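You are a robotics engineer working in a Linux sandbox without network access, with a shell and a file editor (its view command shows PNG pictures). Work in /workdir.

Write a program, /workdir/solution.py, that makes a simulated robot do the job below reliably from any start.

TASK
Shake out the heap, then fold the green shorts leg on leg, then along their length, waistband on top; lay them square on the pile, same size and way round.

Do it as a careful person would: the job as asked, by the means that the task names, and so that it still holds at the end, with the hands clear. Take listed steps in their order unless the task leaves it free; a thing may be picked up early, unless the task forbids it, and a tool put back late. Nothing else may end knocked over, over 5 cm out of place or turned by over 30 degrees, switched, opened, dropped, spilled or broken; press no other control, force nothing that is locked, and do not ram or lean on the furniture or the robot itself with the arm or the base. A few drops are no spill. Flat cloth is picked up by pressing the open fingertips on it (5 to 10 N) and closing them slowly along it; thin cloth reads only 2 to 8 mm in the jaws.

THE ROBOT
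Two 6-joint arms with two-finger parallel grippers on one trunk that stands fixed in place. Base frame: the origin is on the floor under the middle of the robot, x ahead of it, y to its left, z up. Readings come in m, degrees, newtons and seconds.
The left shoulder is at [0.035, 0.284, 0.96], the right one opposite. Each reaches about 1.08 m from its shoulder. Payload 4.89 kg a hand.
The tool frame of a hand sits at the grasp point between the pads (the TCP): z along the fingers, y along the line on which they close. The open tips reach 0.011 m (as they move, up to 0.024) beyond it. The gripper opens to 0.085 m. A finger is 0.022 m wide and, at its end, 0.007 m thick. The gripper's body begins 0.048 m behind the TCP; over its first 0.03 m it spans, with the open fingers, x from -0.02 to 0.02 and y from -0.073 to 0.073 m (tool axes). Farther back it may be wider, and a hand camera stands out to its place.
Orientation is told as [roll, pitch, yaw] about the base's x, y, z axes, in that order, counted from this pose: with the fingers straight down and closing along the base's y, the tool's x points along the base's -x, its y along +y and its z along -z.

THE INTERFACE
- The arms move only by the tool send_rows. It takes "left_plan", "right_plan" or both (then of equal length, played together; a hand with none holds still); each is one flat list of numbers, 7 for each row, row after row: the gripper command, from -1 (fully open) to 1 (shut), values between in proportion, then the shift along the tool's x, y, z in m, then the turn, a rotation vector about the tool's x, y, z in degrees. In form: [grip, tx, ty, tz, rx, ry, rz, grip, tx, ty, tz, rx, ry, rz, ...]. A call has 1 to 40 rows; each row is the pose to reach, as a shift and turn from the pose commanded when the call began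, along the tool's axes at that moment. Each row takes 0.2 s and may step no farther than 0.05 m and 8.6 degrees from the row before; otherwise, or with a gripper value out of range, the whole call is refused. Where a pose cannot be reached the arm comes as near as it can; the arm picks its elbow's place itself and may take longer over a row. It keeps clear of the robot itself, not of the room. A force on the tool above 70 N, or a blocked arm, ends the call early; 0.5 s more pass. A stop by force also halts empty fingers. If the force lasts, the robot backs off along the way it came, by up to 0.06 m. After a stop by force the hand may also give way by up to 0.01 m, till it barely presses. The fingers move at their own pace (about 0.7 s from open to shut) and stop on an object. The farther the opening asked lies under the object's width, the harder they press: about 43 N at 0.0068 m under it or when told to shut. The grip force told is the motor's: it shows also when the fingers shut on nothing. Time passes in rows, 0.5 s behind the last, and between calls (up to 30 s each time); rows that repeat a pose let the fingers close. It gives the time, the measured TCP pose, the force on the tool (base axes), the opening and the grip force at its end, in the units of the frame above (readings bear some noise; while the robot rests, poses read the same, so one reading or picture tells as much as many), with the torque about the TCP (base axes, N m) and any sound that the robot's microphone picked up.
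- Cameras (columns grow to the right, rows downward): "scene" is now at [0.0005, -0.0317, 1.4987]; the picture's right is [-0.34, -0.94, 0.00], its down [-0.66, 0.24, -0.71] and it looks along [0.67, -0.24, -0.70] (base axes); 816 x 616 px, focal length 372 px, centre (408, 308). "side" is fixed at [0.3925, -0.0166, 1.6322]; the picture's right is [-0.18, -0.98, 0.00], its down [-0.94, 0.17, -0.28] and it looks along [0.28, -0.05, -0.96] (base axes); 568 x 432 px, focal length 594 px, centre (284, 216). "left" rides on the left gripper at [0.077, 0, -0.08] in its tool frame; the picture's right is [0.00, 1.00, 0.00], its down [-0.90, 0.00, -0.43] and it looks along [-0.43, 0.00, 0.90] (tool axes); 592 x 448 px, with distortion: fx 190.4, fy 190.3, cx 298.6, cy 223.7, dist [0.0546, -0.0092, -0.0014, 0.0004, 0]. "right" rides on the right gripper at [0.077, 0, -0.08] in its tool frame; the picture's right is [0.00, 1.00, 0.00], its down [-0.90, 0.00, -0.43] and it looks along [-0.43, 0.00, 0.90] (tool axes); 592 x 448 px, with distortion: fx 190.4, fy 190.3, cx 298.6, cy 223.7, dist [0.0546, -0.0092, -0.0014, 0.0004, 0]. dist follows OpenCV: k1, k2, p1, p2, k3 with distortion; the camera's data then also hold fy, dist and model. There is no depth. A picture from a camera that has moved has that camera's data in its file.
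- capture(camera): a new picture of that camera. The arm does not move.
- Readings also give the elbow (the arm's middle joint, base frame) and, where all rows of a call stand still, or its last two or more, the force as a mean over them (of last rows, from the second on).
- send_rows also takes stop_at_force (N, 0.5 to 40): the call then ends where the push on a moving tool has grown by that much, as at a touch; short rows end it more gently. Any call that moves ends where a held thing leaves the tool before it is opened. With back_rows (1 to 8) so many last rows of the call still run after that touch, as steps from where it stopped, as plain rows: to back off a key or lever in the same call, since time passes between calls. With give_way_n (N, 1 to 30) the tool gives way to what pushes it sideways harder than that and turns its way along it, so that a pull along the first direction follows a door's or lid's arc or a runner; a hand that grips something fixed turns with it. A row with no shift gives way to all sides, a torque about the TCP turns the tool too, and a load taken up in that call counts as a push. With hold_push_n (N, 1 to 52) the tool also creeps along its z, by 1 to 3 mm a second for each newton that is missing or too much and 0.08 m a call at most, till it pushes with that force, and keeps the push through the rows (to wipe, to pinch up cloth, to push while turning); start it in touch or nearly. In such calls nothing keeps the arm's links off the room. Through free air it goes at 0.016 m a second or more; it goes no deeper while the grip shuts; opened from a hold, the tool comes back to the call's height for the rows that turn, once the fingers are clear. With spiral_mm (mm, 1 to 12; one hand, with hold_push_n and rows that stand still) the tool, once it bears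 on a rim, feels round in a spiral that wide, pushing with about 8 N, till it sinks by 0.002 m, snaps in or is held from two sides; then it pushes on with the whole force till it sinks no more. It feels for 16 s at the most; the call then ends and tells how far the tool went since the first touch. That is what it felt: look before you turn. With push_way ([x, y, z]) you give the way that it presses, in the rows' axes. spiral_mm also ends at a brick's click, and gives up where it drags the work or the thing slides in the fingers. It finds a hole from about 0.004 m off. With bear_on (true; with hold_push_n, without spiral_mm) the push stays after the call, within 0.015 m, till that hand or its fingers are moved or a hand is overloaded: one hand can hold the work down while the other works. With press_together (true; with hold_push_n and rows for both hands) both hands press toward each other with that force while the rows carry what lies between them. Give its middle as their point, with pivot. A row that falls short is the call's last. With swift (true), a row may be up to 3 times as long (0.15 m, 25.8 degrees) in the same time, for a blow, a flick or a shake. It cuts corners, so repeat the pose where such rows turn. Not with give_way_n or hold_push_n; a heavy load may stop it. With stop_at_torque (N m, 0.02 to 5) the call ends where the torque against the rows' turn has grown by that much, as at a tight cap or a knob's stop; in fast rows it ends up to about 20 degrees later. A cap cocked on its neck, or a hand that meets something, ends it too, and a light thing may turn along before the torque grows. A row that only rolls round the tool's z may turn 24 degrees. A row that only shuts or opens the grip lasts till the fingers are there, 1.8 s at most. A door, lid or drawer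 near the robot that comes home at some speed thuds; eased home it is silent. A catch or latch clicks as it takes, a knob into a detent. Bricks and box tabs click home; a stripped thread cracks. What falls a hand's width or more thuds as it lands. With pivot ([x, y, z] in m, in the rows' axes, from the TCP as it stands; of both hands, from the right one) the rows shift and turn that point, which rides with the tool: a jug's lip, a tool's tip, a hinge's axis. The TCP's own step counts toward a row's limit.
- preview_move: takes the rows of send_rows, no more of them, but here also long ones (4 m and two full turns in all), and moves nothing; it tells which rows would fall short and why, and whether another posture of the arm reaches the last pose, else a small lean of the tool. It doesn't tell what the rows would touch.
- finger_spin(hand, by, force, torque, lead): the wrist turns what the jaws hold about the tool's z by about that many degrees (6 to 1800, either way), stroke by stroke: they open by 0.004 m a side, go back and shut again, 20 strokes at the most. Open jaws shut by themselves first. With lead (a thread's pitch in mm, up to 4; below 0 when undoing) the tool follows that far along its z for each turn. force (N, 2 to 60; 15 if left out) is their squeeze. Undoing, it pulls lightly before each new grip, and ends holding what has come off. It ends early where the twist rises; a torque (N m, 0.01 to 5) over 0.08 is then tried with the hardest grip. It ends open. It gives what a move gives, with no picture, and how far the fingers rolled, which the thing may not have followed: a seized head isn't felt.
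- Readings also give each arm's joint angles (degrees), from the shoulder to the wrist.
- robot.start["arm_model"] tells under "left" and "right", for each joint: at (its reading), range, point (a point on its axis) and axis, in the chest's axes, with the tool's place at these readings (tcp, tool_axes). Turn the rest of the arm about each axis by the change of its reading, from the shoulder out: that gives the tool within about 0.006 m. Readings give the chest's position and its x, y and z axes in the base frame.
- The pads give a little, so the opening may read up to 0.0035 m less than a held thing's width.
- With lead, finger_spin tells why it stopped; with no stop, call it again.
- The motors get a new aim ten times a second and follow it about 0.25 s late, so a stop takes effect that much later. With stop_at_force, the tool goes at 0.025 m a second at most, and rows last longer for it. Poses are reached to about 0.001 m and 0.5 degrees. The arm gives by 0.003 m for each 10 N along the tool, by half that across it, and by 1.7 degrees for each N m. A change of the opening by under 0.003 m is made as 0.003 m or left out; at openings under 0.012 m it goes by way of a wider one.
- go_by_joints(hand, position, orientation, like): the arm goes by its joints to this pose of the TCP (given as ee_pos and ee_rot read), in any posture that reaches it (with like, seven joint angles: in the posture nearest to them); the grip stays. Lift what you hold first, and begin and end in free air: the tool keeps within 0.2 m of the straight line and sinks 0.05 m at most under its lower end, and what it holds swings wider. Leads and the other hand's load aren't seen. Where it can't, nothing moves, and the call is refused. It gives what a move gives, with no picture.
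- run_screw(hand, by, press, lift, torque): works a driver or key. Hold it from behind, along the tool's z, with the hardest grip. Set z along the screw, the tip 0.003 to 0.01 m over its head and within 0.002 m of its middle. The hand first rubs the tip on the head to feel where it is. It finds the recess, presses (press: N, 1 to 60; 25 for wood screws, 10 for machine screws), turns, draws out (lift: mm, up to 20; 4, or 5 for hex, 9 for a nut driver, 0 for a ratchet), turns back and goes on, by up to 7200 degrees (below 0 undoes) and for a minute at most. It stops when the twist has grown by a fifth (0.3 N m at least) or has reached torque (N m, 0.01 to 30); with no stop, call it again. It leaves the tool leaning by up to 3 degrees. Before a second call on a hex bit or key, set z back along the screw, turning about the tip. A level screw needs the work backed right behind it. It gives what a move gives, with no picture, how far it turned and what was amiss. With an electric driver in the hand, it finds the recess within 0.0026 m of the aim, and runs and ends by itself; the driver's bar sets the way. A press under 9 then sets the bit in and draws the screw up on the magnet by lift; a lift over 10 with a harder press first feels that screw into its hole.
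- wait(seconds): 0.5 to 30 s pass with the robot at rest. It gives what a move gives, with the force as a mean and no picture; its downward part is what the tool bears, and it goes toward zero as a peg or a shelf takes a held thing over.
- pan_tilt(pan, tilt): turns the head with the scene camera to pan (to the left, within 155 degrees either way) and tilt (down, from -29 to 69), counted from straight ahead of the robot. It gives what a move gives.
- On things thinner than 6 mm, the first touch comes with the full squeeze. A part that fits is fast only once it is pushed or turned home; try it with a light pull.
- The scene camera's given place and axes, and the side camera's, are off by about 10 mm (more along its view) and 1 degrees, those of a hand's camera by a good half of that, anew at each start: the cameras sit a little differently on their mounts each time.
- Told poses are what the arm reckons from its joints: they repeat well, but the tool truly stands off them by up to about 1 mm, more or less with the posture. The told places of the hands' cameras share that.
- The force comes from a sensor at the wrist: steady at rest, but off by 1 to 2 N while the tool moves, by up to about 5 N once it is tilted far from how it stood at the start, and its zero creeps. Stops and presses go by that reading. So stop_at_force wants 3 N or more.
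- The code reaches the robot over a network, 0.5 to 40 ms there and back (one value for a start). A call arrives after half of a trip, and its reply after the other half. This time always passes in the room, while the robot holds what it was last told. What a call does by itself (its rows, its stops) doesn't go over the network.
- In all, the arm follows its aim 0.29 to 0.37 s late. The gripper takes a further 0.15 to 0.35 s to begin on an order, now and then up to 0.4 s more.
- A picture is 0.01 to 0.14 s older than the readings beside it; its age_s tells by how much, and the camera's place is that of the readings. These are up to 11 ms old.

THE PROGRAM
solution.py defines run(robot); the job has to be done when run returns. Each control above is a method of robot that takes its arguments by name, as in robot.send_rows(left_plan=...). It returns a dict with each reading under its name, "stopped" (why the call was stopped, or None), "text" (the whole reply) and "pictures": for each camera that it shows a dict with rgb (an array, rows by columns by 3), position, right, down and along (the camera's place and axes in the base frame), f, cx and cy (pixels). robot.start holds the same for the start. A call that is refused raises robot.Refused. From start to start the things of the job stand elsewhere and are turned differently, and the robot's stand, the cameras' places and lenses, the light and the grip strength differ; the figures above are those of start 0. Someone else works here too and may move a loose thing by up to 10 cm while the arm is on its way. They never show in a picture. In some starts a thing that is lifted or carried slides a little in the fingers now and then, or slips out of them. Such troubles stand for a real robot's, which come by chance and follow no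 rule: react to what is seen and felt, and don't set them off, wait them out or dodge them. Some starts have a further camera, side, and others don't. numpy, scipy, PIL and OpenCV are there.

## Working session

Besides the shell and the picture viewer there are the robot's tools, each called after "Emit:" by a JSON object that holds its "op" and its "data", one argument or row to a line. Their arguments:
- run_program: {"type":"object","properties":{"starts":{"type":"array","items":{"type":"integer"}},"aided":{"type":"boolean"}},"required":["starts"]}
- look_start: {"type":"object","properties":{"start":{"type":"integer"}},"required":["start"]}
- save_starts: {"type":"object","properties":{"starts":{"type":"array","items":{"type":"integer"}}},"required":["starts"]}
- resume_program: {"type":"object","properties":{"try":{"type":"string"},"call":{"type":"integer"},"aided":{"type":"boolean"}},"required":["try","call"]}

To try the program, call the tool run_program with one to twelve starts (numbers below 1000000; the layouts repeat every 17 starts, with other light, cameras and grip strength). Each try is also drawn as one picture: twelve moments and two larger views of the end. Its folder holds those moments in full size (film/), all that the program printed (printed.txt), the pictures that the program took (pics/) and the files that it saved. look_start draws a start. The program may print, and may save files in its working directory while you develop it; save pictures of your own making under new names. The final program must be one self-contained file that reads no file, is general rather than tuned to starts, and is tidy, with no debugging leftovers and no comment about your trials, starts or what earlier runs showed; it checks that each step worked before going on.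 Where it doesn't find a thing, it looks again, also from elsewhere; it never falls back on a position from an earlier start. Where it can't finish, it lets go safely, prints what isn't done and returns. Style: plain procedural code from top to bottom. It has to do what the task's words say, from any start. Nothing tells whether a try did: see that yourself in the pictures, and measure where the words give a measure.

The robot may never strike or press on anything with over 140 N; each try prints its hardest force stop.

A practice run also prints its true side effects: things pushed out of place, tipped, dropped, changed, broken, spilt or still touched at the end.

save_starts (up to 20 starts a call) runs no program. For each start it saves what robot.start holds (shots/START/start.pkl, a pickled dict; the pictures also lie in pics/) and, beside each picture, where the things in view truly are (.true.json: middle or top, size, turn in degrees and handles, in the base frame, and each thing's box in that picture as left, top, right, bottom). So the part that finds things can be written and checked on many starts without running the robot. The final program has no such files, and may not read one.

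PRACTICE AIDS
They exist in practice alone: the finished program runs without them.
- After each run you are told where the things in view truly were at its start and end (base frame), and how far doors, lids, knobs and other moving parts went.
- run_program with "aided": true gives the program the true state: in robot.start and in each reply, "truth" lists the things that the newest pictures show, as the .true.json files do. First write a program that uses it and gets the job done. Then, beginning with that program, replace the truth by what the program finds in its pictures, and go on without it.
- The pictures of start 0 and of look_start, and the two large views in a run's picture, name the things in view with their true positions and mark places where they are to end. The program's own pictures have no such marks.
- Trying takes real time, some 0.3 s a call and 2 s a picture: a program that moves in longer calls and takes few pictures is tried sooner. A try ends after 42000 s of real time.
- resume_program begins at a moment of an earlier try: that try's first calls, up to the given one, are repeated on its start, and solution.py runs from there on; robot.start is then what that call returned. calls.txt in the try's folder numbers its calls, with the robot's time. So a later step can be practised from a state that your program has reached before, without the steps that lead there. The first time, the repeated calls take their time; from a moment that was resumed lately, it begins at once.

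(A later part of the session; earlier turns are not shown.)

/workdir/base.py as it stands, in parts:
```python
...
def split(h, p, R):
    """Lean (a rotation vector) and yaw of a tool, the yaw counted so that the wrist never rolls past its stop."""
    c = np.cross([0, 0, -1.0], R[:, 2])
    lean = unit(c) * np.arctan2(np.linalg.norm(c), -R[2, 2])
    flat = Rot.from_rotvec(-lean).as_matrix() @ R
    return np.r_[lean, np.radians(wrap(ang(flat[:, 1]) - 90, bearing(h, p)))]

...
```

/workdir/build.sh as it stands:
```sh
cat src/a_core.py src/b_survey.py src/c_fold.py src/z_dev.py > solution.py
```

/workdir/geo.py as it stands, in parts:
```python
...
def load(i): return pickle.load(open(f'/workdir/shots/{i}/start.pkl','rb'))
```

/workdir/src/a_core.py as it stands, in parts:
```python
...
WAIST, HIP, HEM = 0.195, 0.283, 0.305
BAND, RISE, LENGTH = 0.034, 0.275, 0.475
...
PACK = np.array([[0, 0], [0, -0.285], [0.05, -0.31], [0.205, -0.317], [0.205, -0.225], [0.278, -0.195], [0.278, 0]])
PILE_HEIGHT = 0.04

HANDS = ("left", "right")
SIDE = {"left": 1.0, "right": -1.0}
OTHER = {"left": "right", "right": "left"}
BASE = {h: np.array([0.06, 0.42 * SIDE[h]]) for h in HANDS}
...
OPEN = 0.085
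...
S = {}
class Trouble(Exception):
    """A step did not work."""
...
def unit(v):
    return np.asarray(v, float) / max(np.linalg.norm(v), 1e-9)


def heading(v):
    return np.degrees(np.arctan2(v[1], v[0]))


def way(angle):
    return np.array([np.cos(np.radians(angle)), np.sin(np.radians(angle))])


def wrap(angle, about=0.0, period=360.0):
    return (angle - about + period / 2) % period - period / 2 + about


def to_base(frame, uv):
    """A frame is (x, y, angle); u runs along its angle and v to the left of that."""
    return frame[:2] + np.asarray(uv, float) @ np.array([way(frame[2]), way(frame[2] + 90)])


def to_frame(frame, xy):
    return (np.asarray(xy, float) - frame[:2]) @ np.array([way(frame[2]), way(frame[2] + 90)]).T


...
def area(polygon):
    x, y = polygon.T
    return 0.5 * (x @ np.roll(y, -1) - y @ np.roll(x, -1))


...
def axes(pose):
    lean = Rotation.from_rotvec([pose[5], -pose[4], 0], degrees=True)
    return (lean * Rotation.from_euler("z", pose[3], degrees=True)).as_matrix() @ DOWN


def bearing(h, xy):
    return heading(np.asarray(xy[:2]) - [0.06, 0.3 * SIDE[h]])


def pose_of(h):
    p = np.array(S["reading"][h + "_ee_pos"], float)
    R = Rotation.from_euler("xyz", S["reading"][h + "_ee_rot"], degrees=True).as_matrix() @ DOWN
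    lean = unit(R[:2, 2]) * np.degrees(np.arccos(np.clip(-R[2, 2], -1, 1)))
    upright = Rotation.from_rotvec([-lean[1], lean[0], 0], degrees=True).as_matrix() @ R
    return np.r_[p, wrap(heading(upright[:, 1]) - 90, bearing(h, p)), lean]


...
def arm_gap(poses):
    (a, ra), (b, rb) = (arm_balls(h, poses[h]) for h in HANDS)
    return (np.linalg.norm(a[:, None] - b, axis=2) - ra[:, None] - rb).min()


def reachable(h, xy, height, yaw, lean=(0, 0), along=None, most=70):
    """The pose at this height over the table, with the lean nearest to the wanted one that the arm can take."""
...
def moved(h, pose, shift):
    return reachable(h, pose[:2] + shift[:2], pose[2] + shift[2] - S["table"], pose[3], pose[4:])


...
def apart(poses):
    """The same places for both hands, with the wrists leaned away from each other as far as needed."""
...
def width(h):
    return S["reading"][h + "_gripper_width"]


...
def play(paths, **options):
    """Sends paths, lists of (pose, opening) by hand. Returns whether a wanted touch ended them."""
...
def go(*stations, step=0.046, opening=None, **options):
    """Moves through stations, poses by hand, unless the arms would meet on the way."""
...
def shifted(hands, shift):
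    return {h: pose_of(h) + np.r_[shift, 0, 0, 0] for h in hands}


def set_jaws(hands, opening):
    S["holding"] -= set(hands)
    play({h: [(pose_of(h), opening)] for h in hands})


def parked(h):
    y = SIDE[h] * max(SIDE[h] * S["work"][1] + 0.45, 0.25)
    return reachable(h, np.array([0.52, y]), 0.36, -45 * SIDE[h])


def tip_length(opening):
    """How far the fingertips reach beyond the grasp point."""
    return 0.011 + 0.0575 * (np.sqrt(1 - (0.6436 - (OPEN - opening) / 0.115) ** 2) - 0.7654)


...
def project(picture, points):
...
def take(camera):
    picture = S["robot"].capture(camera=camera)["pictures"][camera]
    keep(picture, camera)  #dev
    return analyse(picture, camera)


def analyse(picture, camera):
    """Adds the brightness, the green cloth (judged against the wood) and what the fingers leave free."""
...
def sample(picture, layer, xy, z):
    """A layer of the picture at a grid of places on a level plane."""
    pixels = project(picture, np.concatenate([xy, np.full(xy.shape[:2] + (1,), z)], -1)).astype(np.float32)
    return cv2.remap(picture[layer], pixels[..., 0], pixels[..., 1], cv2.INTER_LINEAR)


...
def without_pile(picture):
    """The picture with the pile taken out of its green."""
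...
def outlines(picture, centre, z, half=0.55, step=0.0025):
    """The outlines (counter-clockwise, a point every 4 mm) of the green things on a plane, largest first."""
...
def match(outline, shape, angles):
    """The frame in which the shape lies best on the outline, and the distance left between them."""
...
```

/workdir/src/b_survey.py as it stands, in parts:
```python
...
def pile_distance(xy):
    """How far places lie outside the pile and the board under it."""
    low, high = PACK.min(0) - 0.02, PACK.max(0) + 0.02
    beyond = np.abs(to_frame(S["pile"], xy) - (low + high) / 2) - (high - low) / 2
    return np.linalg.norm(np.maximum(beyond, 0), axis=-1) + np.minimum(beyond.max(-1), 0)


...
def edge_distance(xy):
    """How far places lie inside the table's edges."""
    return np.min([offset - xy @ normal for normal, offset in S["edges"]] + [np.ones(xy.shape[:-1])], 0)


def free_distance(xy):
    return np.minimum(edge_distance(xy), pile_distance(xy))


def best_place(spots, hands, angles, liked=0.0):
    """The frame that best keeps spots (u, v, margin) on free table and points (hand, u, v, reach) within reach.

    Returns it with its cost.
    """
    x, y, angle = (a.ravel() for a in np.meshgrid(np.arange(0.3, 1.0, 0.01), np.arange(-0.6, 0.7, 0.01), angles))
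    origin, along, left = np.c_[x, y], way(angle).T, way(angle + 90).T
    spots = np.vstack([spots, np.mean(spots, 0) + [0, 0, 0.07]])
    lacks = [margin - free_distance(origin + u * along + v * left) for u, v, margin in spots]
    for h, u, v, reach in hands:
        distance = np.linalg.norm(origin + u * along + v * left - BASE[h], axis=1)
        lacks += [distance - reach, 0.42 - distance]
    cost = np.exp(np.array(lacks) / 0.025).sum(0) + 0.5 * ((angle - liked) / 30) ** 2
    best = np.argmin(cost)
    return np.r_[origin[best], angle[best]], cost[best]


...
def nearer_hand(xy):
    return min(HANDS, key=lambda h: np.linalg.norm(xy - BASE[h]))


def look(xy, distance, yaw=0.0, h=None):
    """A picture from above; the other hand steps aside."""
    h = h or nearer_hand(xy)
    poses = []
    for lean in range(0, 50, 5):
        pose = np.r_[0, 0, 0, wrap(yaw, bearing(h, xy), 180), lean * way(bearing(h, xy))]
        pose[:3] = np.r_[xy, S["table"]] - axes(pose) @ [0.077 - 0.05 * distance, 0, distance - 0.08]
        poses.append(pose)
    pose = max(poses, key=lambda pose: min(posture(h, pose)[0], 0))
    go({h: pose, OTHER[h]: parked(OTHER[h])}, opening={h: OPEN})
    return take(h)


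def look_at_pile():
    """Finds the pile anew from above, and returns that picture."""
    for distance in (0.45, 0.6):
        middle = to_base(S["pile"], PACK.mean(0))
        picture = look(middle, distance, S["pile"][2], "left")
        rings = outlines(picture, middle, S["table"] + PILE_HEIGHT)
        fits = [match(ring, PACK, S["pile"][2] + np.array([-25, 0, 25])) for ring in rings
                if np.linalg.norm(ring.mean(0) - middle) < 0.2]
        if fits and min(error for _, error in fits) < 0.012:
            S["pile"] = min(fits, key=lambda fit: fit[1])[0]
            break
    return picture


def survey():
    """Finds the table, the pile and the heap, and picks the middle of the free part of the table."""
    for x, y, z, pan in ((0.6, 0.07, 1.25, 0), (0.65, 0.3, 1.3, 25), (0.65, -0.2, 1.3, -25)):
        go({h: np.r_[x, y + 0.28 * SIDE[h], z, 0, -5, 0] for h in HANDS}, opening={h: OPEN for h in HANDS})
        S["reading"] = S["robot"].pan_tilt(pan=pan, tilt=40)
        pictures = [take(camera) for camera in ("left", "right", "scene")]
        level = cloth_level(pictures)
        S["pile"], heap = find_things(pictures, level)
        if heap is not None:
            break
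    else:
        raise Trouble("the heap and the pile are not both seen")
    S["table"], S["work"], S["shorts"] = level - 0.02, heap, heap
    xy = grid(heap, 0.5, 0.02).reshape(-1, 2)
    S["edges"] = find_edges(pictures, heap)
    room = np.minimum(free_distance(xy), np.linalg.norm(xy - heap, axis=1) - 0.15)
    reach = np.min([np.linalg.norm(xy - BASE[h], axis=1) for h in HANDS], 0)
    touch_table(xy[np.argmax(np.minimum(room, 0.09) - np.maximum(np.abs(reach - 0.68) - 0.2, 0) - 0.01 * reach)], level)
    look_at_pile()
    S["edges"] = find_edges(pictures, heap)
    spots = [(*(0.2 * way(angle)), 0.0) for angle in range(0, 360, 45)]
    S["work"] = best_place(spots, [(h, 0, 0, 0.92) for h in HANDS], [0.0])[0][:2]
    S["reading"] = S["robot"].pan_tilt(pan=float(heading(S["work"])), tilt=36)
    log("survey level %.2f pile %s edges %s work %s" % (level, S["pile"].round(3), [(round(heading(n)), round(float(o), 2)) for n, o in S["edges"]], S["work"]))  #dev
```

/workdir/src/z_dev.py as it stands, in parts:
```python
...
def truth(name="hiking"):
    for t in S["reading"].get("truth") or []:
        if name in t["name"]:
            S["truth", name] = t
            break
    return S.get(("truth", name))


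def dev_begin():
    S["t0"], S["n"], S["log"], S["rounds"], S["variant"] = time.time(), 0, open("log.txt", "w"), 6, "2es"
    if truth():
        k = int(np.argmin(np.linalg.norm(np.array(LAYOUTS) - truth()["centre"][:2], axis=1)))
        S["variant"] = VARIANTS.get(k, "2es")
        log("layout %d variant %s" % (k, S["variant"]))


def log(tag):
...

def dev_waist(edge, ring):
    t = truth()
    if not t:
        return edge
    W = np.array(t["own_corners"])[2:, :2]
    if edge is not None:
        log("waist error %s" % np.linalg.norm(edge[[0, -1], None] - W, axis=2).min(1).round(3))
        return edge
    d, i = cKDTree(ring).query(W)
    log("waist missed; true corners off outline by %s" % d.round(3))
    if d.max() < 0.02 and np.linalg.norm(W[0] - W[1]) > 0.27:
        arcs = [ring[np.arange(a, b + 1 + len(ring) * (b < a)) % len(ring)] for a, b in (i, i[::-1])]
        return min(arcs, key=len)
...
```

View /workdir/tmp/a.png

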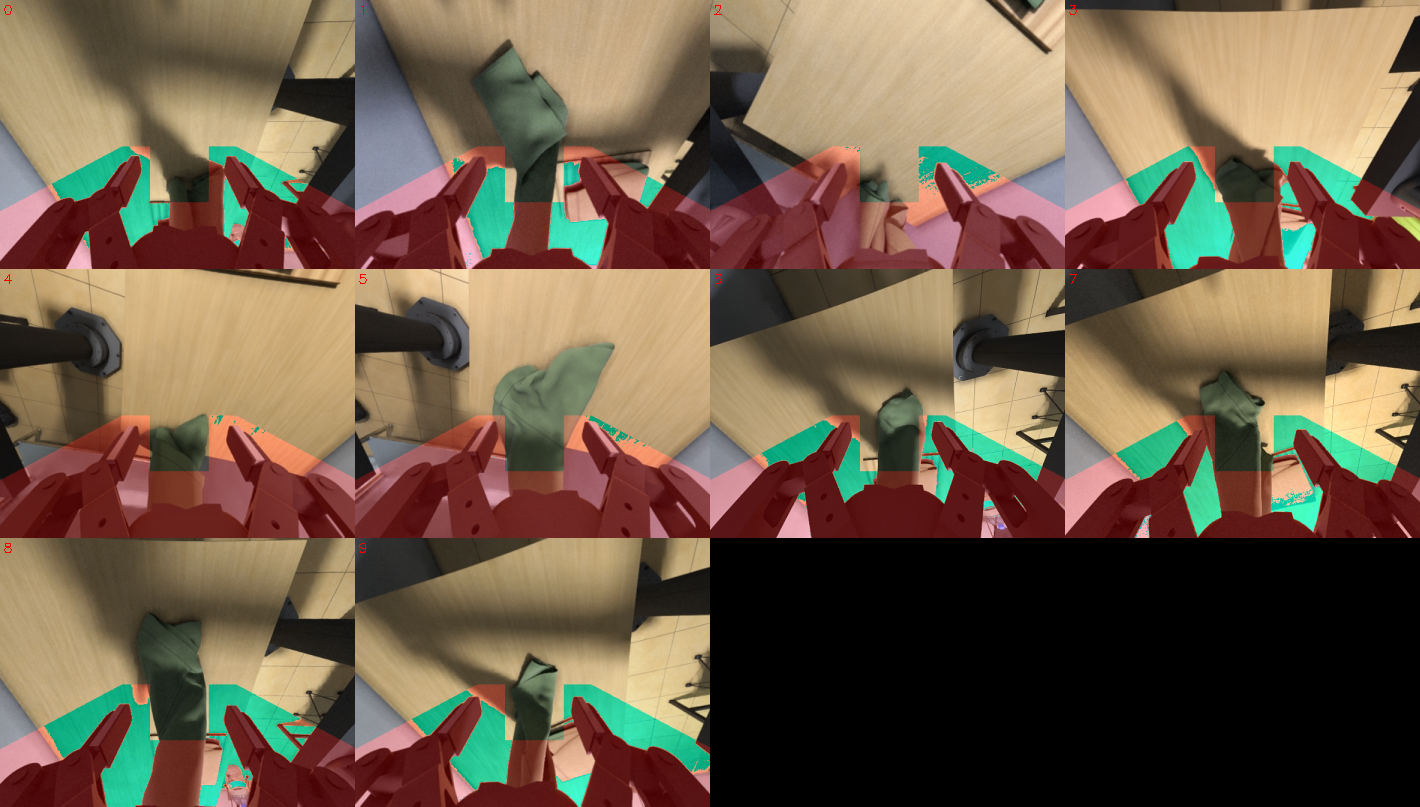

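```bash
cd /workdir && cp src/c_fold.py tmp/c_fold_v1.py && python - <<'EOF'
s=open('src/b_survey.py').read()
s=s.replace('''def free_distance(xy):''','''def wall_distance(xy):
    """How far places lie before the table's far edge, where a wall may stand."""
    return np.min([offset - xy @ normal for normal, offset in S["edges"] if normal[0] > 0.5 and offset > 0.6]
                  + [np.ones(xy.shape[:-1])], 0)


def free_distance(xy):''')
s=s.replace('''        distance = np.linalg.norm(origin + u * along + v * left - BASE[h], axis=1)
        lacks += [distance - reach, 0.42 - distance]''','''        place = origin + u * along + v * left
        distance = np.linalg.norm(place - BASE[h], axis=1)
        lacks += [distance - reach, 0.42 - distance, 2 * (0.11 - wall_distance(place))]''')
s=s.replace('''within reach.

    Returns it with its cost.
    """''','''within reach."""''')
s=s.replace('''    cost = np.exp(np.array(lacks) / 0.025).sum(0) + 0.5 * ((angle - liked) / 30) ** 2
    best = np.argmin(cost)
    return np.r_[origin[best], angle[best]], cost[best]''','''    best = np.argmin(np.exp(np.array(lacks) / 0.025).sum(0) + 0.5 * ((angle - liked) / 30) ** 2)
    return np.r_[origin[best], angle[best]]''')
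s=s.replace("[0.0])[0][:2]","[0.0])[:2]")
s=s.replace('''    """A picture from above; the other hand steps aside."""''','''    """A picture from above; the other hand steps aside unless it holds cloth."""''')
s=s.replace('''    go({h: pose, OTHER[h]: parked(OTHER[h])}, opening={h: OPEN})
    return take(h)''','''    go(with_other({h: pose}), opening={h: OPEN})
    return take(h)''')
a=s.index("def look_at_pile");b=s.index("def survey")
s=s[:a]+'''def look_at_pile(height=PILE_HEIGHT):
    """Finds the pile anew from above, and returns that picture."""
    for distance in (0.45, 0.6):
        middle = to_base(S["pile"], MIDDLE)
        picture = look(middle, distance, S["pile"][2], "left")
        rings = outlines(picture, middle, S["table"] + height)
        fits = [match(ring, PACK, S["pile"][2] + np.array([-25, 0, 25])) for ring in rings
                if np.linalg.norm(ring.mean(0) - middle) < 0.2]
        if fits: log("pile %s %.4f" % (fits[0][0].round(3), fits[0][1]))  #dev
        if fits and min(error for _, error in fits) < 0.015:
            S["pile"] = min(fits, key=lambda fit: fit[1])[0]
            break
    return picture


'''+s[b:]
s=s.replace('''    low, high = PACK.min(0) - 0.02, PACK.max(0) + 0.02
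    beyond = np.abs(to_frame(S["pile"], xy) - (low + high) / 2) - (high - low) / 2
''','''    beyond = np.abs(to_frame(S["pile"], xy) - MIDDLE) - BOARD
''')
open('src/b_survey.py','w').write(s)

s=open('src/a_core.py').read()
s=s.replace('''PILE_HEIGHT = 0.04
''','''SIZE = np.ptp(PACK, axis=0)
MIDDLE = (PACK.min(0) + PACK.max(0)) / 2
# The pile's height over the table, and half the size of the board under it.
PILE_HEIGHT, BOARD = 0.04, np.array([0.163, 0.175])
''')
s=s.replace('''def tip_length(''','''def with_other(poses):
    """Adds a pose for the other hand: parked, or leaned out of the way if it holds cloth."""
    for h in set(HANDS) - set(poses):
        tries = [moved(h, pose_of(h) - [0, 0, 0, 0, 0, lean * SIDE[h]], [0, 0, 0]) for lean in range(0, 50, 10)]
        tries = tries if h in S["holding"] else [parked(h)]
        poses = {**poses, h: max(tries, key=lambda pose: min(arm_gap({**poses, h: pose}), 0.04))}
    return poses


def tip_length(''')
open('src/a_core.py','w').write(s)
EOF
cat > src/c_fold.py <<'EOF'


# ---------------------------------------------------------------- handling cloth

def pinch_pose(h, xy, closing, yaw_near, opening, thickness=0.004, tilt=0.0, lean=(0, 0)):
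    """Open fingertips just over cloth at xy, to close along the given angle.

    With tilt, the finger ahead in that direction stands higher than the other.
    """
    yaw = wrap(closing - 90, yaw_near, 180)
    pose = reachable(h, xy, 0.02, yaw, np.add(lean, tilt * way(closing)), way(yaw), 30)
    R = axes(pose)
    height = thickness + 0.011 * abs(R[2, 0]) + (opening / 2 + 0.007) * abs(R[2, 1])
    pose[:3] = np.r_[xy, S["table"] + height] - R[:, 2] * tip_length(opening)
    return pose


def pinch(poses, opening):
    """Presses the open fingertips on the cloth and closes them slowly; wider again where they catch nothing."""
    go(with_other({h: moved(h, pose, [0, 0, 0.1]) for h, pose in poses.items()}), opening={h: opening for h in poses})
    empty = list(poses)
    for gap in (opening, opening + 0.012, min(opening + 0.024, OPEN)):
        go({h: poses[h] + [0, 0, 0.02, 0, 0, 0] for h in empty}, {h: poses[h] for h in empty}, opening={h: gap for h in empty})
        log("at")  #dev
        play({h: [(pose_of(h), row) for row in (gap, gap, gap, gap / 2, 0)] for h in empty}, hold_push_n=7)
        log("pinched")  #dev
        empty = [h for h in poses if width(h) < 0.0008]
        if not empty:
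            S["holding"] |= set(poses)
            return
        go(shifted(empty, [0, 0, 0.02]), opening={h: gap for h in empty})
    release({h: [0, 0, 0.02] for h in poses})
    raise Trouble("the fingers catch no cloth")


def release(back, opening=0.035):
    """Opens a little and draws the hands out of the cloth, by hand along the given shift, then upward."""
    set_jaws(list(back), opening)
    out = {h: moved(h, pose_of(h), shift) for h, shift in back.items()}
    go(out, {h: moved(h, pose, [0, 0, 0.13]) for h, pose in out.items()})
    log("released")  #dev


def shake(hands, depth, times):
    low, high = shifted(hands, [0, 0, -depth]), shifted(hands, [0, 0, 0])
    play({h: [(pose[h], 0) for pose in (low, low, high, high) * times] for h in hands}, swift=True)
    log("shaken")  #dev


def between_hands():
    return pose_of("left")[:3] - pose_of("right")[:3]


def stretch(longest, step):
    """Parts the hands step by step till the cloth between them is just taut; returns their distance."""
    def pull():
        return np.subtract(S["reading"]["right_force"], S["reading"]["left_force"]) @ unit(between_hands()) / 2

    slack = min(pull(), 2.0)
    while pull() - slack < 2.5 and np.linalg.norm(between_hands()) < longest:
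        go({h: pose_of(h) + np.r_[step / 2 * SIDE[h] * unit(between_hands()), 0, 0, 0] for h in HANDS})
    log("stretched %.3f %.1f" % (np.linalg.norm(between_hands()), pull() - slack))  #dev
    return np.linalg.norm(between_hands()) - 0.001 * max(pull() - slack, 0) - step / 3


def pair(frame, u, span, height, yaw=90, lean=15):
    """Both hands side by side across a frame; the fingers point a little along it, and inward when they are close."""
    inward = np.clip((0.29 - span) / 0.007, 0, 22)
    return {h: reachable(h, to_base(frame, [u, SIDE[h] * span / 2]), height, frame[2] - yaw * SIDE[h],
                         lean * way(frame[2]) + inward * way(frame[2] - 90 * SIDE[h])) for h in HANDS}


def held_frame():
    """The frame between the two hands, with the left one on its left, and their distance."""
    line = between_hands()[:2]
    return np.r_[pose_of("left")[:2] - line / 2, heading(line) - 90], np.linalg.norm(line)


def turning(start, end):
    """Frames from start to end, at most 30 degrees apart."""
    end = np.r_[end[:2], wrap(end[2], start[2])]
    return np.linspace(start, end, int(abs(end[2] - start[2]) // 30) + 2)[1:]


def let_go():
    """Puts down whatever is still held, over the free table, and clears the hands."""
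    if len(S["holding"]) == 2:
        set_jaws(["right"], 0.05)
    idle = [h for h in HANDS if h not in S["holding"]]
    set_jaws(idle, 0.05)
    go({h: reachable(h, pose_of(h)[:2] + [0, 0.05 * SIDE[h]], max(pose_of(h)[2] - S["table"], 0.2), pose_of(h)[3]) for h in idle},
       {h: parked(h) for h in idle})
    for h in list(S["holding"]):
        yaw = pose_of(h)[3]
        go({h: reachable(h, S["work"] - [0, 0.1 * SIDE[h]], max(pose_of(h)[2] - S["table"], 0.4), yaw)},
           {h: reachable(h, S["work"] + [0, 0.12 * SIDE[h]], 0.12, yaw)})
        release({h: [0, 0, 0.05]}, OPEN)
        S["shorts"] = S["work"]


# ---------------------------------------------------------------- shaking out

def shorts_in(picture, xy, half=0.55, step=0.0025):
    """The outline of the shorts in a picture, or None."""
    rings = [ring for ring in outlines(without_pile(picture), xy, S["table"] + 0.006, half, step)
             if edge_distance(ring.mean(0)) > -0.03]
    return rings[0] if rings else None


def see_shorts(distance=0.6, yaw=0.0):
    """A picture of the shorts on the table and their outline."""
    for xy in (S["shorts"], S["work"], S["work"] + [-0.15, -0.15], S["work"] + [0.1, 0.3]):
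        for _ in range(2):
            picture = look(xy, distance, yaw)
            ring = shorts_in(picture, xy)
            if ring is None or area(ring) < 0.015:
                break
            S["shorts"] = (ring.max(0) + ring.min(0)) / 2
            if np.linalg.norm(S["shorts"] - xy) < 0.09:
                return picture, ring
            xy = S["shorts"]
        else:
            return picture, ring
    raise Trouble("the shorts are not seen")


def take_tip(ring, score, h=None, ahead=None):
    """Pinches the tip of an outline that has the best score among those that lie free and within reach."""
    reach = np.min([np.linalg.norm(ring - BASE[hand], axis=1) for hand in ([h] if h else HANDS)], 0)
    score = score - 3 * np.maximum(0.01 - free_distance(ring), 0) - 3 * np.maximum(reach - 0.93, 0)
    index = np.argmax(score - 3 * np.maximum(0.1 - wall_distance(ring), 0))
    tip = ring[index]
    inward = unit(ring[np.arange(index - 14, index + 15) % len(ring)].mean(0) - tip)
    h = h or nearer_hand(tip)
    across = heading(inward) if ahead is None else ahead + np.clip(wrap(heading(inward) - ahead), -40, 40)
    S["tips"].append(tip)
    pinch({h: pinch_pose(h, tip + 0.03 * inward, across + 90, bearing(h, tip) if ahead is None else ahead, 0.05, 0.006)}, 0.05)
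    return h


def hanging_length(h):
    """About how far the cloth hangs down from a hand, as the head sees it."""
    picture = without_pile(take("scene"))
    hand = pose_of(h)[:3]
    ahead = unit(hand[:2] - picture["position"][:2])
    side, drop = np.meshgrid(np.arange(-0.2, 0.2, 0.005), np.arange(0, 0.8, 0.005))
    plane = np.concatenate([hand[:2] + side[..., None] * [-ahead[1], ahead[0]], hand[2] - drop[..., None]], -1)
    pixels = project(picture, plane).astype(np.float32)
    mask = (cv2.remap(picture["green"], pixels[..., 0], pixels[..., 1], cv2.INTER_LINEAR) > 0.5).astype(np.uint8)
    count, labels = cv2.connectedComponents(cv2.morphologyEx(mask, cv2.MORPH_CLOSE, np.ones((7, 3), np.uint8)))
    sizes = np.bincount(labels[drop < 0.4], minlength=count + 1)[1:]
    if sizes.max() < 60:
        raise Trouble("no cloth is seen hanging from the %s hand" % h)
    return float(np.clip(drop[labels == 1 + np.argmax(sizes)].max(), 0.3, 0.68))


def take_lowest_point(h):
    """Shakes the shorts from one hand, trails their lowest point on the table and takes it with the other."""
    other, away = OTHER[h], 90 * SIDE[h]
    frame = best_place([(-0.1, 0, 0.03), (0.03, 0.1, 0.03), (0.03, -0.1, 0.03), (0.3, 0, 0)],
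                       [(other, -0.05, 0, 0.9), (h, -0.03, 0, 0.9), (h, 0.35, 0, 0.9)], away + np.arange(-30, 31, 15), away)
    yaw, top = -50 * SIDE[h], to_base(frame, [-0.03, 0])
    go({h: reachable(h, (pose_of(h)[:2] + top) / 2, 0.35, (pose_of(h)[3] + yaw) / 2), other: parked(other)},
       {h: reachable(h, top, 0.78, yaw)}, opening={other: OPEN})
    shake([h], 0.1, 2)
    length = hanging_length(h)
    log("hang %.3f" % length)  #dev
    go({h: reachable(h, top, length, yaw)},
       {h: reachable(h, to_base(frame, [0.34, 0]), max(length - 0.25, 0.1), yaw, -20 * way(frame[2])),
        other: reachable(other, to_base(frame, [0.04, 0]), 0.27, frame[2])})
    for _ in range(3):
        ring = shorts_in(take(other), to_base(frame, [0.1, 0]), 0.35)
        height = pose_of(h)[2] - S["table"]
        if ring is not None and (height < 0.13 or to_frame(frame, ring)[:, 0].min() < to_frame(frame, pose_of(h)[:2])[0] - 0.2):
            return take_tip(ring, -to_frame(frame, ring)[:, 0], other, frame[2])
        go({h: moved(h, pose_of(h), np.r_[0.07 * way(frame[2]), -min(0.12, height - 0.08)])})
    raise Trouble("the trailing end is not seen")


def spread():
    """Shakes the shorts between the hands and lays them down, their lowest part toward the robot."""
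    span = min(np.linalg.norm(between_hands()) + 0.01, 0.5)
    spots = [(u, side * v, 0.0) for u, v in ((0.04, 0.19), (0.2, 0.23), (0.42, 0.2)) for side in (1, -1)]
    hands = [(h, u, SIDE[h] * 0.23, 1.03) for h in HANDS for u in (0, 0.43)]
    frame = best_place(spots, hands, np.arange(-45, 46, 5))
    go(pair(frame, 0.12, span, 0.56, 55))
    shake(HANDS, 0.08, 1)
    take("scene")  #dev
    go(pair(frame, 0, span, 0.46, 55), pair(frame, 0.33, span, 0.22, 55), pair(frame, 0.43, span - 0.02, 0.09, 55))
    log("spread")  #dev
    S["shorts"] = to_base(frame, [0.25, 0])
    return frame


def find_waist(picture, ring):
    """The waistband's edge from its left corner to its right one, or None.

    It is straight, has its seam as a thin dark line beside it and the body of the shorts behind it.
    """
    ahead, behind = np.roll(ring, -6, 0) - ring, ring - np.roll(ring, 6, 0)
    bend = wrap(heading(ahead.T) - heading(behind.T))
    inward = way(heading((ahead + behind).T) + 90).T
    depths = BAND + np.arange(-0.018, 0.0221, 0.002)
    light = sample(picture, "light", ring[:, None] + inward[:, None] * depths[:, None], S["table"] + 0.005)
    light = sum(np.roll(light, k, 0) for k in range(-2, 3)) / 5
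    dip = (np.minimum(light[:, :-6], light[:, 6:]) - light[:, 3:-3]).max(1)
    seam = np.clip((dip - 0.005) / 0.012, 0, 1)
    corners = np.nonzero((bend > 35) & (bend >= np.max([np.roll(bend, k) for k in range(-5, 6)], 0)))[0]
    best, waist = 0.4, None
    for first in corners:
        for last in corners:
            index = np.arange(first, last + 1 + len(ring) * (last < first)) % len(ring)
            edge = ring[index]
            chord = np.linalg.norm(edge[0] - edge[-1])
            if not 0.31 < chord < 0.42 or len(index) > chord / 0.004 * 1.2:
                continue
            frame = waist_frame(edge)
            crook = np.abs(to_frame(frame, edge)[:, 0]).max()
            body = to_base(frame, np.stack(np.meshgrid(np.arange(0.03, 0.12, 0.01), np.linspace(-0.45, 0.45, 20) * chord), -1))
            filled = sample(picture, "green", body, S["table"] + 0.005).mean()
            score = seam[index[6:-6]].mean() - 2 * abs(chord - 0.375) - 25 * max(crook - 0.035, 0) - 3 * (1 - filled)
            log("edge %.2f seam %.2f chord %.3f crook %.3f filled %.2f" % (score, seam[index[6:-6]].mean(), chord, crook, filled))  #dev
            if score > best:
                best, waist = score, edge
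    dev_waist(waist, best)  #dev
    return waist


def waist_frame(edge):
    """The frame between the corners of the waistband; u runs toward the legs."""
    return np.r_[(edge[0] + edge[-1]) / 2, heading(edge[0] - edge[-1]) - 90]


def see_waist(frame):
    """Looks closely where the waistband should lie; returns its edge, or None."""
    xy = to_base(frame, [0.03, 0])
    picture = look(xy, 0.33, frame[2])
    ring = shorts_in(picture, xy, 0.35, 0.002)
    return None if ring is None else find_waist(picture, ring)


def open_up():
    """Shakes out the heap and changes the hold from corner to corner until the waistband lies open; returns its edge.

    Held by both hems, the shorts lay their waistband down. Held otherwise, they lay down a corner, which is taken next.
    """
    ring = see_shorts()[1]
    log("see heap")  #dev
    tried = sum(np.linalg.norm(ring - tip, axis=1) < 0.04 for tip in S["tips"])
    h = take_tip(ring, np.linalg.norm(ring - ring.mean(0), axis=1) - 0.2 * tried)
    for _ in range(3):
        h = take_lowest_point(h)
        if np.linalg.norm(between_hands()) > 0.41:
            break
        set_jaws([OTHER[h]], OPEN)
    else:
        raise Trouble("the shorts stay bunched")
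    for _ in range(4):
        frame = spread()
        ring = shorts_in(take("scene"), S["shorts"])
        uv = np.array([[0.1, 0]]) if ring is None else to_frame(frame, ring)
        low = uv[uv[:, 0] < uv[:, 0].min() + 0.1].mean(0)
        h = "left" if low[1] > 0 else "right"
        release({h: np.r_[0.03 * way(frame[2] + 90 * SIDE[h]), 0.04]}, OPEN)
        xy = to_base(frame, [low[0], low[1] / 2])
        picture = look(xy, 0.36, frame[2], h)
        ring = shorts_in(picture, xy, 0.4, 0.002)
        log("see spread")  #dev
        if ring is None:
            raise Trouble("the spread shorts are not seen")
        edge = find_waist(picture, ring)
        if edge is not None:
            release({OTHER[h]: [0, 0, 0.04]}, OPEN)
            return edge
        take_tip(ring, -to_frame(frame, ring)[:, 0], h, frame[2])
    raise Trouble("the waistband does not show")


def corner_spots(edge, along, inward):
    """By hand: a spot near that corner of the waistband, and the angle from the edge into the cloth there."""
    spots = {}
    for h, points in zip(HANDS, (edge, edge[::-1])):
        angle = heading(points[16] - points[3]) + 90 * SIDE[h]
        spots[h] = points[round(along / 0.004)] + inward * way(angle), angle
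    return spots


def free_corners(edge):
    """If a corner of the waistband lies on the pile or at the table's edge, draws the shorts aside by the other."""
    for _ in range(3):
        spots = corner_spots(edge, 0.024, 0.024)
        room = {h: free_distance(xy) for h, (xy, _) in spots.items()}
        h = max(HANDS, key=room.get)
        if room[OTHER[h]] > 0.014:
            return edge
        frame = waist_frame(edge)
        shift = (0.06 - room[OTHER[h]]) * unit(way(frame[2] + 90 * SIDE[h]) + unit(S["work"] - spots[OTHER[h]][0]))
        pinch({h: pinch_pose(h, *spots[h], frame[2] - 90 * SIDE[h], 0.045)}, 0.045)
        go({h: moved(h, pose_of(h), [0, 0, 0.01])}, {h: moved(h, pose_of(h), np.r_[shift, 0.01])}, step=0.03)
        release({h: [0, 0, 0.02]})
        log("drawn aside")  #dev
        edge = see_waist(frame + np.r_[shift, 0])
        if edge is None:
            break
    raise Trouble("the waistband's corners do not lie free")


def lay_flat(edge):
    """Takes the waistband by both corners, shakes the shorts and lays them out, the legs away from the robot."""
    edge = free_corners(edge)
    start = waist_frame(edge)
    pinch({h: pinch_pose(h, *spot, start[2] - 90 * SIDE[h], 0.045) for h, spot in corner_spots(edge, 0.024, 0.026).items()}, 0.045)
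    spots = [(u, side * v, margin) for u, v, margin in ((0, 0.2, 0.03), (0.27, 0.27, -0.03), (0.47, 0.27, -0.03)) for side in (1, -1)]
    frame = best_place(spots, [(h, u, SIDE[h] * 0.17, 1.03) for h in HANDS for u in (0, 0.53)], np.arange(-45, 46, 5))
    start, span = held_frame()
    marks = turning(start, np.r_[to_base(frame, [0.3, 0]), frame[2]])
    go(shifted(HANDS, [0, 0, 0.04]), *[pair(mark, 0, span, 0.2 + 0.42 * (k + 1) / len(marks)) for k, mark in enumerate(marks)])
    span = stretch(2 * WAIST - 0.03, 0.01)
    go(pair(frame, 0.3, span, 0.62))
    shake(HANDS, 0.12, 2)
    take("scene")  #dev
    go(pair(frame, 0.53, span, 0.48), pair(frame, 0.24, span, 0.25, lean=25), pair(frame, 0.06, span, 0.07, lean=40),
       pair(frame, 0.01, span, 0.028, lean=40))
    release({h: np.r_[-0.035 * way(frame[2]), 0.02] for h in HANDS})
    S["shorts"] = to_base(frame, [LENGTH / 2, 0])
    return frame


def shake_out():
    """Leaves the shorts spread flat, and returns the edge of their waistband."""
    edge = open_up()
    for _ in range(3):
        frame = lay_flat(edge)
        ring = see_shorts(0.6, frame[2])[1]
        log("see flat %.3f" % area(ring))  #dev
        edge = see_waist(frame)
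        if edge is None:
            break
        if area(ring) > 0.185:
            return edge
    raise Trouble("the shorts do not lie flat")


# ---------------------------------------------------------------- folding

def crossings(points, axis, value):
    """Where an outline crosses the line on which one coordinate has this value: the other one, sorted."""
    side = points[:, axis] > value
    found = np.sort(points[side != np.roll(side, 1), 1 - axis])
    if not len(found):
        raise Trouble("the shorts do not lie as expected")
    return found


def fold_leg_on_leg(edge):
    """Turns the left half over onto the right one, by its corner of the waistband."""
    edge = free_corners(edge)
    frame = waist_frame(edge)
    start = corner_spots(edge, 0.032, 0.02)["left"][0]
    end = corner_spots(edge, 0.044, 0.02)["right"][0]
    h = min(HANDS, key=lambda h: max(abs(np.linalg.norm(xy - BASE[h]) - 0.65) for xy in (start, end)))
    pinch({h: pinch_pose(h, start, frame[2] + 90, frame[2], 0.05)}, 0.05)
    yaw = pose_of(h)[3]
    go(*[{h: reachable(h, start + share * (end - start), height, yaw, roll * way(frame[2] + 90))}
         for share, height, roll in ((0.08, 0.08, 0), (0.3, 0.16, 0), (0.6, 0.17, 10), (0.9, 0.09, 25), (1, 0.05, 35), (1, 0.03, 35))],
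       step=0.035)
    release({h: np.r_[0.03 * way(frame[2] - 90), 0.025]})
    xy = to_base(frame, [0.08, -WAIST / 2])
    ring = shorts_in(look(xy, 0.33, frame[2]), xy, 0.35, 0.002)
    if ring is None:
        raise Trouble("the folded waistband is not seen")
    uv = to_frame(frame, ring)
    tops = [crossings(uv, 1, v)[0] for v in (-0.15, -0.05)]
    frame = np.r_[to_base(frame, [np.mean(tops), -0.1]), frame[2] - np.degrees(np.arctan2(tops[1] - tops[0], 0.1))]
    sides = crossings(to_frame(frame, ring), 0, 0.02)[[0, -1]]
    log("see half %s" % sides.round(3))  #dev
    take("scene")  #dev
    if not WAIST - 0.03 < np.ptp(sides) < WAIST + 0.04:
        raise Trouble("the halves of the waistband do not lie on each other")
    return np.r_[to_base(frame, [0, sides.mean()]), frame[2]], np.ptp(sides)


def pinch_across(frame, span, inset, opening, thickness, tilt=0.0):
    """Pinches with both hands, side by side, the edge that runs across a frame."""
    poses = pair(frame, 0, span, 0.02, lean=0)
    pinch({h: pinch_pose(h, to_base(frame, [inset, SIDE[h] * span / 2]), frame[2], poses[h][3], opening, thickness, tilt, poses[h][4:])
           for h in HANDS}, opening)


def fold_in_length(band, breadth):
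    """Lets the legs hang against each other from the waistband, lays them down and the waistband over them."""
    inset, opening, tilt = {"m": (0.03, 0.05, 0), "o": (0.022, 0.05, 0), "e": (0.016, 0.055, 5)}[S["variant"][0]]  #dev
    slant = np.radians(8) * ("t" in S["variant"])  #dev
    span = breadth - 0.056
    pinch_across(band, span, inset, opening, 0.004 if tilt else 0.008, tilt)
    here, S["pile"] = S["pile"], pile_in_reach()
    spots = [(u, v, 0.0) for u in (0, 0.14, 0.28) for v in (0.1, -0.21)]
    hands = [(h, u, 0, 0.93) for h in HANDS for u in (-0.16, 0.28)]
    frame = best_place(spots, hands, np.arange(-45, 46, 5), S["pile"][2] / 2)
    S["pile"] = here

    def hanging(height):
        """The hold is slanted so that the wide legs hang under it."""
        poses = pair(np.r_[to_base(frame, [0, -LENGTH * slant]), frame[2]], 0.28, span, height, lean=0)
        return {h: poses[h] + [0, 0, SIDE[h] * span / 2 * slant, 0, 0, 0] for h in HANDS}

    go(pair(band, 0.03, span, 0.08, lean=0), pair(band, 0.15, span, 0.3, lean=0), hanging(0.62))
    shake(HANDS, 0.1, 2)
    take("scene"), log("hung")  #dev
    go(hanging(0.49), pair(frame, -0.16, span, 0.165, lean=20), step=0.04)
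    take("scene"), log("legs laid")  #dev
    end = SIZE[0] - inset
    go(*[pair(frame, u, span, height, lean=lean) for u, height, lean in
         ((-0.06, 0.22, 10), (0.05, 0.22, 0), (0.17, 0.14, -15), (end - 0.01, 0.06, -30), (end, 0.04, -35))], step=0.035)
    release({h: np.r_[0.035 * way(frame[2]), 0.025] for h in HANDS})
    return np.r_[to_base(frame, [0, WAIST / 2]), frame[2]]


def see_pack(frame):
    """The frame of the folded shorts and their outline in it."""
    S["shorts"] = to_base(frame, MIDDLE)
    ring = see_shorts(0.42, frame[2])[1]
    frame, error = match(ring, PACK, [frame[2]])
    uv = to_frame(frame, ring)
    log("see pack error %.4f size %s" % (error, np.ptp(uv, axis=0).round(3)))  #dev
    take("scene")  #dev
    if error > 0.03:
        raise Trouble("the shorts are not folded neatly")
    return frame, uv


# ---------------------------------------------------------------- stacking

def pile_in_reach():
    """The nearest place for the pile at which the right hand reaches over its far corner."""
    for distance in np.arange(0, 0.25, 0.01):
        for angle in (-120, -110, -100, -90):
            frame = S["pile"] + np.r_[distance * way(S["pile"][2] + angle), 0]
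            board = to_base(frame, MIDDLE + BOARD * [[-1, -1], [-1, 1]])
            if np.linalg.norm(to_base(frame, [SIZE[0] + 0.01, -0.255]) - BASE["right"]) < 1.04 \
                    and (distance == 0 or edge_distance(board).min() > 0):
                return frame
    raise Trouble("the pile is out of reach")


def slide_pile(aim, within, height=PILE_HEIGHT):
    """Pushes the board at its edge with shut fingers until the pile's middle is at aim."""
    h = "left"
    for _ in range(3):
        middle = to_base(S["pile"], MIDDLE)
        if np.linalg.norm(aim - middle) < within:
            return
        push = unit(to_frame(S["pile"], aim) - MIDDLE)
        axis = np.argmax(np.abs(push) / BOARD)
        facing = S["pile"][2] + heading(np.eye(2)[axis] * push)
        touch = to_base(S["pile"], MIDDLE - push * (BOARD[axis] + 0.008) / abs(push[axis]))
        poses = []
        for xy in (touch - 0.03 * unit(aim - middle), touch + aim - middle):
            pose = reachable(h, xy, 0.027, facing, 4 * way(facing), way(facing + 90), 30)
            pose[:3] = np.r_[xy, S["table"] + 0.004] - axes(pose)[:, 2] * tip_length(0)
            poses.append(pose)
        go(with_other({h: moved(h, poses[0], [0, 0, 0.14])}), opening={h: 0})
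        go({h: poses[0] + [0, 0, 0.02, 0, 0, 0]}, {h: poses[0]})
        log("at")  #dev
        go({h: poses[1]}, step=0.02)
        log("pushed %s" % (aim - middle).round(3))  #dev
        back = poses[1] - np.r_[0.03 * way(facing), 0, 0, 0, 0]
        go({h: back}, {h: moved(h, back, [0, 0, 0.15])})
        S["pile"] = S["pile"] + np.r_[aim - middle, 0]
        look_at_pile(height)
    if np.linalg.norm(aim - to_base(S["pile"], MIDDLE)) > within:
        raise Trouble("the pile does not slide")


def stack(frame, uv):
    """Lifts the pack by both ends of its second fold and lays it on the pile."""
    tops = [crossings(uv, 1, v)[0] for v in (-0.23, -0.06)]
    sides = crossings(uv, 0, np.mean(tops) + 0.03)[[0, -1]]
    fold = np.r_[to_base(frame, [np.mean(tops), sides.mean()]), frame[2] - np.degrees(np.arctan2(tops[1] - tops[0], 0.17))]
    inset, opening, thickness, tilt = {"p": (0.035, 0.055, 0.014, 0), "s": (0.02, 0.06, 0.002, 12)}[S["variant"][1]]  #dev
    span = np.ptp(sides) - 0.05
    pinch_across(fold, span, inset, opening, thickness, tilt)
    go(pair(fold, 0.08, span, 0.14), pair(fold, 0.2, span, 0.35, lean=0), step=0.035)
    span = stretch(HIP - 0.045, 0.006)
    take("scene"), take("left"), log("pack up")  #dev
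    pile = np.r_[to_base(S["pile"], [0, -HIP / 2 - 0.005]), S["pile"][2]]
    go(pair(pile, 0.27, span, PILE_HEIGHT + 0.32, lean=0), step=0.035)
    take("scene"), take("left"), log("over pile")  #dev
    go(*[pair(pile, u, span, PILE_HEIGHT + height, lean=lean) for u, height, lean in
         ((0.295, 0.28, 15), (0.15, 0.15, 25), (0.04, 0.06, 40), (0.015, 0.032, 45))], step=0.03)
    log("on pile")  #dev
    release({h: np.r_[-0.04 * way(pile[2]), 0.02] for h in HANDS}, 0.045)


# ---------------------------------------------------------------- the job

def fold_and_stack():
    band, breadth = fold_leg_on_leg(shake_out())
    frame, uv = see_pack(fold_in_length(band, breadth))
    look_at_pile()
    home = to_base(S["pile"], MIDDLE)
    slide_pile(to_base(pile_in_reach(), MIDDLE), 0.015)
    stack(frame, uv)
    look_at_pile(PILE_HEIGHT + 0.01)
    take("scene"), log("see stacked")  #dev
    slide_pile(home, 0.02, PILE_HEIGHT + 0.01)
    log("end")  #dev


def run(robot):
    S.update(robot=robot, reading=robot.start, holding=set(), wood={}, tips=[], opening={h: OPEN for h in HANDS})
    dev_begin()  #dev
    try:
        survey()
        for _ in range(S["rounds"]):
            try:
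                fold_and_stack()
                return
            except Trouble as trouble:
                log("trouble %s" % trouble)  #dev
                if S["reading"]["time"] > 170: raise  #dev
                let_go()
        raise Trouble("too many tries")
    except Trouble as trouble:
        print("Not done:", trouble)
EOF
python - <<'EOF'
s=open('/workdir/src/z_dev.py').read()
a=s.index("def dev_waist");
s=s[:a]+'''def dev_waist(edge, best):
    t = truth()
    if edge is None:
        log("no waist")
    elif t:
        W = np.array(t["own_corners"])[2:, :2]
        log("waist %.2f error %s" % (best, np.linalg.norm(edge[[0, -1], None] - W, axis=2).min(1).round(3)))
#dev-end
'''
import re
s=re.sub(r'VARIANTS = .*','VARIANTS = {0: "mpt", 1: "ost", 2: "ept", 3: "ms", 4: "op", 5: "es", 7: "mst", 10: "opt", 12: "est", 13: "mp", 14: "os", 16: "ep"}',s)
s=s.replace('"2es"','"ost"').replace('open("log.txt", "w"), 6','open("log.txt", "w"), 3')
open('/workdir/src/z_dev.py','w').write(s)
EOF
sh build.sh
cat > tmp/tw.py <<'EOF'
import sys;sys.path.insert(0,'/workdir')
from solution import *
import solution as so,glob
for f in sorted(glob.glob('runs/008_start*/snap_*_[lr]*_edge.pkl')):
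    raw=pickle.load(open(f,'rb'));cam='left' if 'left' in f else 'right'
    S.clear();S.update(raw['S']);out=[]
    so.log=out.append;so.dev_waist=lambda *a:None
    p=analyse(raw,cam);t=raw['truth']
    d=p['along']-0.5*p['down'];c=(p['position']+d*(0.745-p['position'][2])/d[2])[:2]
    ring=shorts_in(p,c,.35,.002)
    e=find_waist(p,ring);W=np.array(t['own_corners'])[2:,:2]
    best=max(out,key=lambda l:float(l.split()[1])) if out else ''
    if best and float(best.split()[1])>-.3: print(f[14:26],best,'' if e is None else np.linalg.norm(e[[0,-1],None]-W,axis=2).min(1).round(2))
EOF
python tmp/tw.py
```

```text
0/snap_14_le edge 0.22 seam 0.47 chord 0.407 crook 0.031 filled 0.94 
0/snap_17_le edge 0.67 seam 0.78 chord 0.321 crook 0.024 filled 1.00 [0.01 0.03]
1/snap_10_le edge 0.97 seam 1.00 chord 0.362 crook 0.026 filled 1.00 [0.01 0.  ]
1/snap_13_le edge -0.01 seam 0.89 chord 0.348 crook 0.050 filled 0.84 
10/snap_15_r edge 0.11 seam 0.32 chord 0.332 crook 0.035 filled 0.96 
10/snap_16_r edge 0.38 seam 0.55 chord 0.382 crook 0.014 filled 0.95 
10/snap_24_r edge 0.95 seam 0.98 chord 0.389 crook 0.011 filled 1.00 [0.01 0.02]
10/snap_27_r edge 0.14 seam 0.75 chord 0.341 crook 0.046 filled 0.91 
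10/snap_30_r edge 0.13 seam 0.76 chord 0.314 crook 0.043 filled 0.90 
10/snap_31_r edge 0.04 seam 0.69 chord 0.325 crook 0.045 filled 0.90 
12/snap_22_l edge 0.56 seam 0.71 chord 0.333 crook 0.017 filled 0.98 [0.06 0.19]
12/snap_23_l edge 0.43 seam 0.58 chord 0.323 crook 0.014 filled 0.98 [0.05 0.19]
12/snap_26_l edge 0.88 seam 0.96 chord 0.335 crook 0.023 filled 1.00 [0.08 0.05]
13/snap_14_r edge 0.55 seam 0.77 chord 0.360 crook 0.033 filled 0.94 [0.03 0.27]
13/snap_22_l edge 0.54 seam 0.57 chord 0.359 crook 0.013 filled 1.00 [0.23 0.13]
13/snap_27_l edge 0.11 seam 0.55 chord 0.360 crook 0.040 filled 0.91 
14/snap_17_r edge 0.57 seam 0.71 chord 0.360 crook 0.040 filled 1.00 [0.01 0.06]
14/snap_21_r edge 0.28 seam 0.31 chord 0.361 crook 0.022 filled 1.00 
16/snap_14_l edge 0.98 seam 1.00 chord 0.367 crook 0.025 filled 1.00 [0.01 0.02]
16/snap_19_r edge 0.14 seam 0.37 chord 0.405 crook 0.003 filled 0.94 
16/snap_25_l edge 1.00 seam 1.00 chord 0.375 crook 0.026 filled 1.00 [0.02 0.01]
2/snap_20_le edge 0.21 seam 0.46 chord 0.316 crook 0.040 filled 1.00 
2/snap_26_ri edge 0.71 seam 0.75 chord 0.356 crook 0.015 filled 1.00 [0.16 0.2 ]
2/snap_30_ri edge 0.50 seam 0.85 chord 0.363 crook 0.045 filled 0.97 [0.08 0.02]
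2/snap_31_ri edge 0.49 seam 0.85 chord 0.363 crook 0.045 filled 0.97 [0.08 0.02]
2/snap_32_le edge 0.55 seam 0.62 chord 0.340 crook 0.011 filled 1.00 [0.02 0.32]
3/snap_18_ri edge 0.47 seam 0.79 chord 0.332 crook 0.040 filled 0.96 [0.03 0.22]
3/snap_20_le edge 0.08 seam 0.26 chord 0.330 crook 0.022 filled 0.97 
3/snap_21_le edge 0.15 seam 0.42 chord 0.414 crook 0.043 filled 1.00 
4/snap_11_le edge 0.99 seam 1.00 chord 0.378 crook 0.032 filled 1.00 [0.01 0.01]
5/snap_16_le edge 0.38 seam 0.45 chord 0.364 crook 0.030 filled 0.98 
5/snap_23_le edge -0.03 seam 0.34 chord 0.343 crook 0.036 filled 0.90 
5/snap_24_le edge -0.10 seam 0.26 chord 0.335 crook 0.033 filled 0.91 
7/snap_17_le edge 0.66 seam 0.73 chord 0.374 crook 0.035 filled 0.98 [0.01 0.18]
7/snap_26_le edge 1.00 seam 1.00 chord 0.373 crook 0.004 filled 1.00 [0.   0.01]
```

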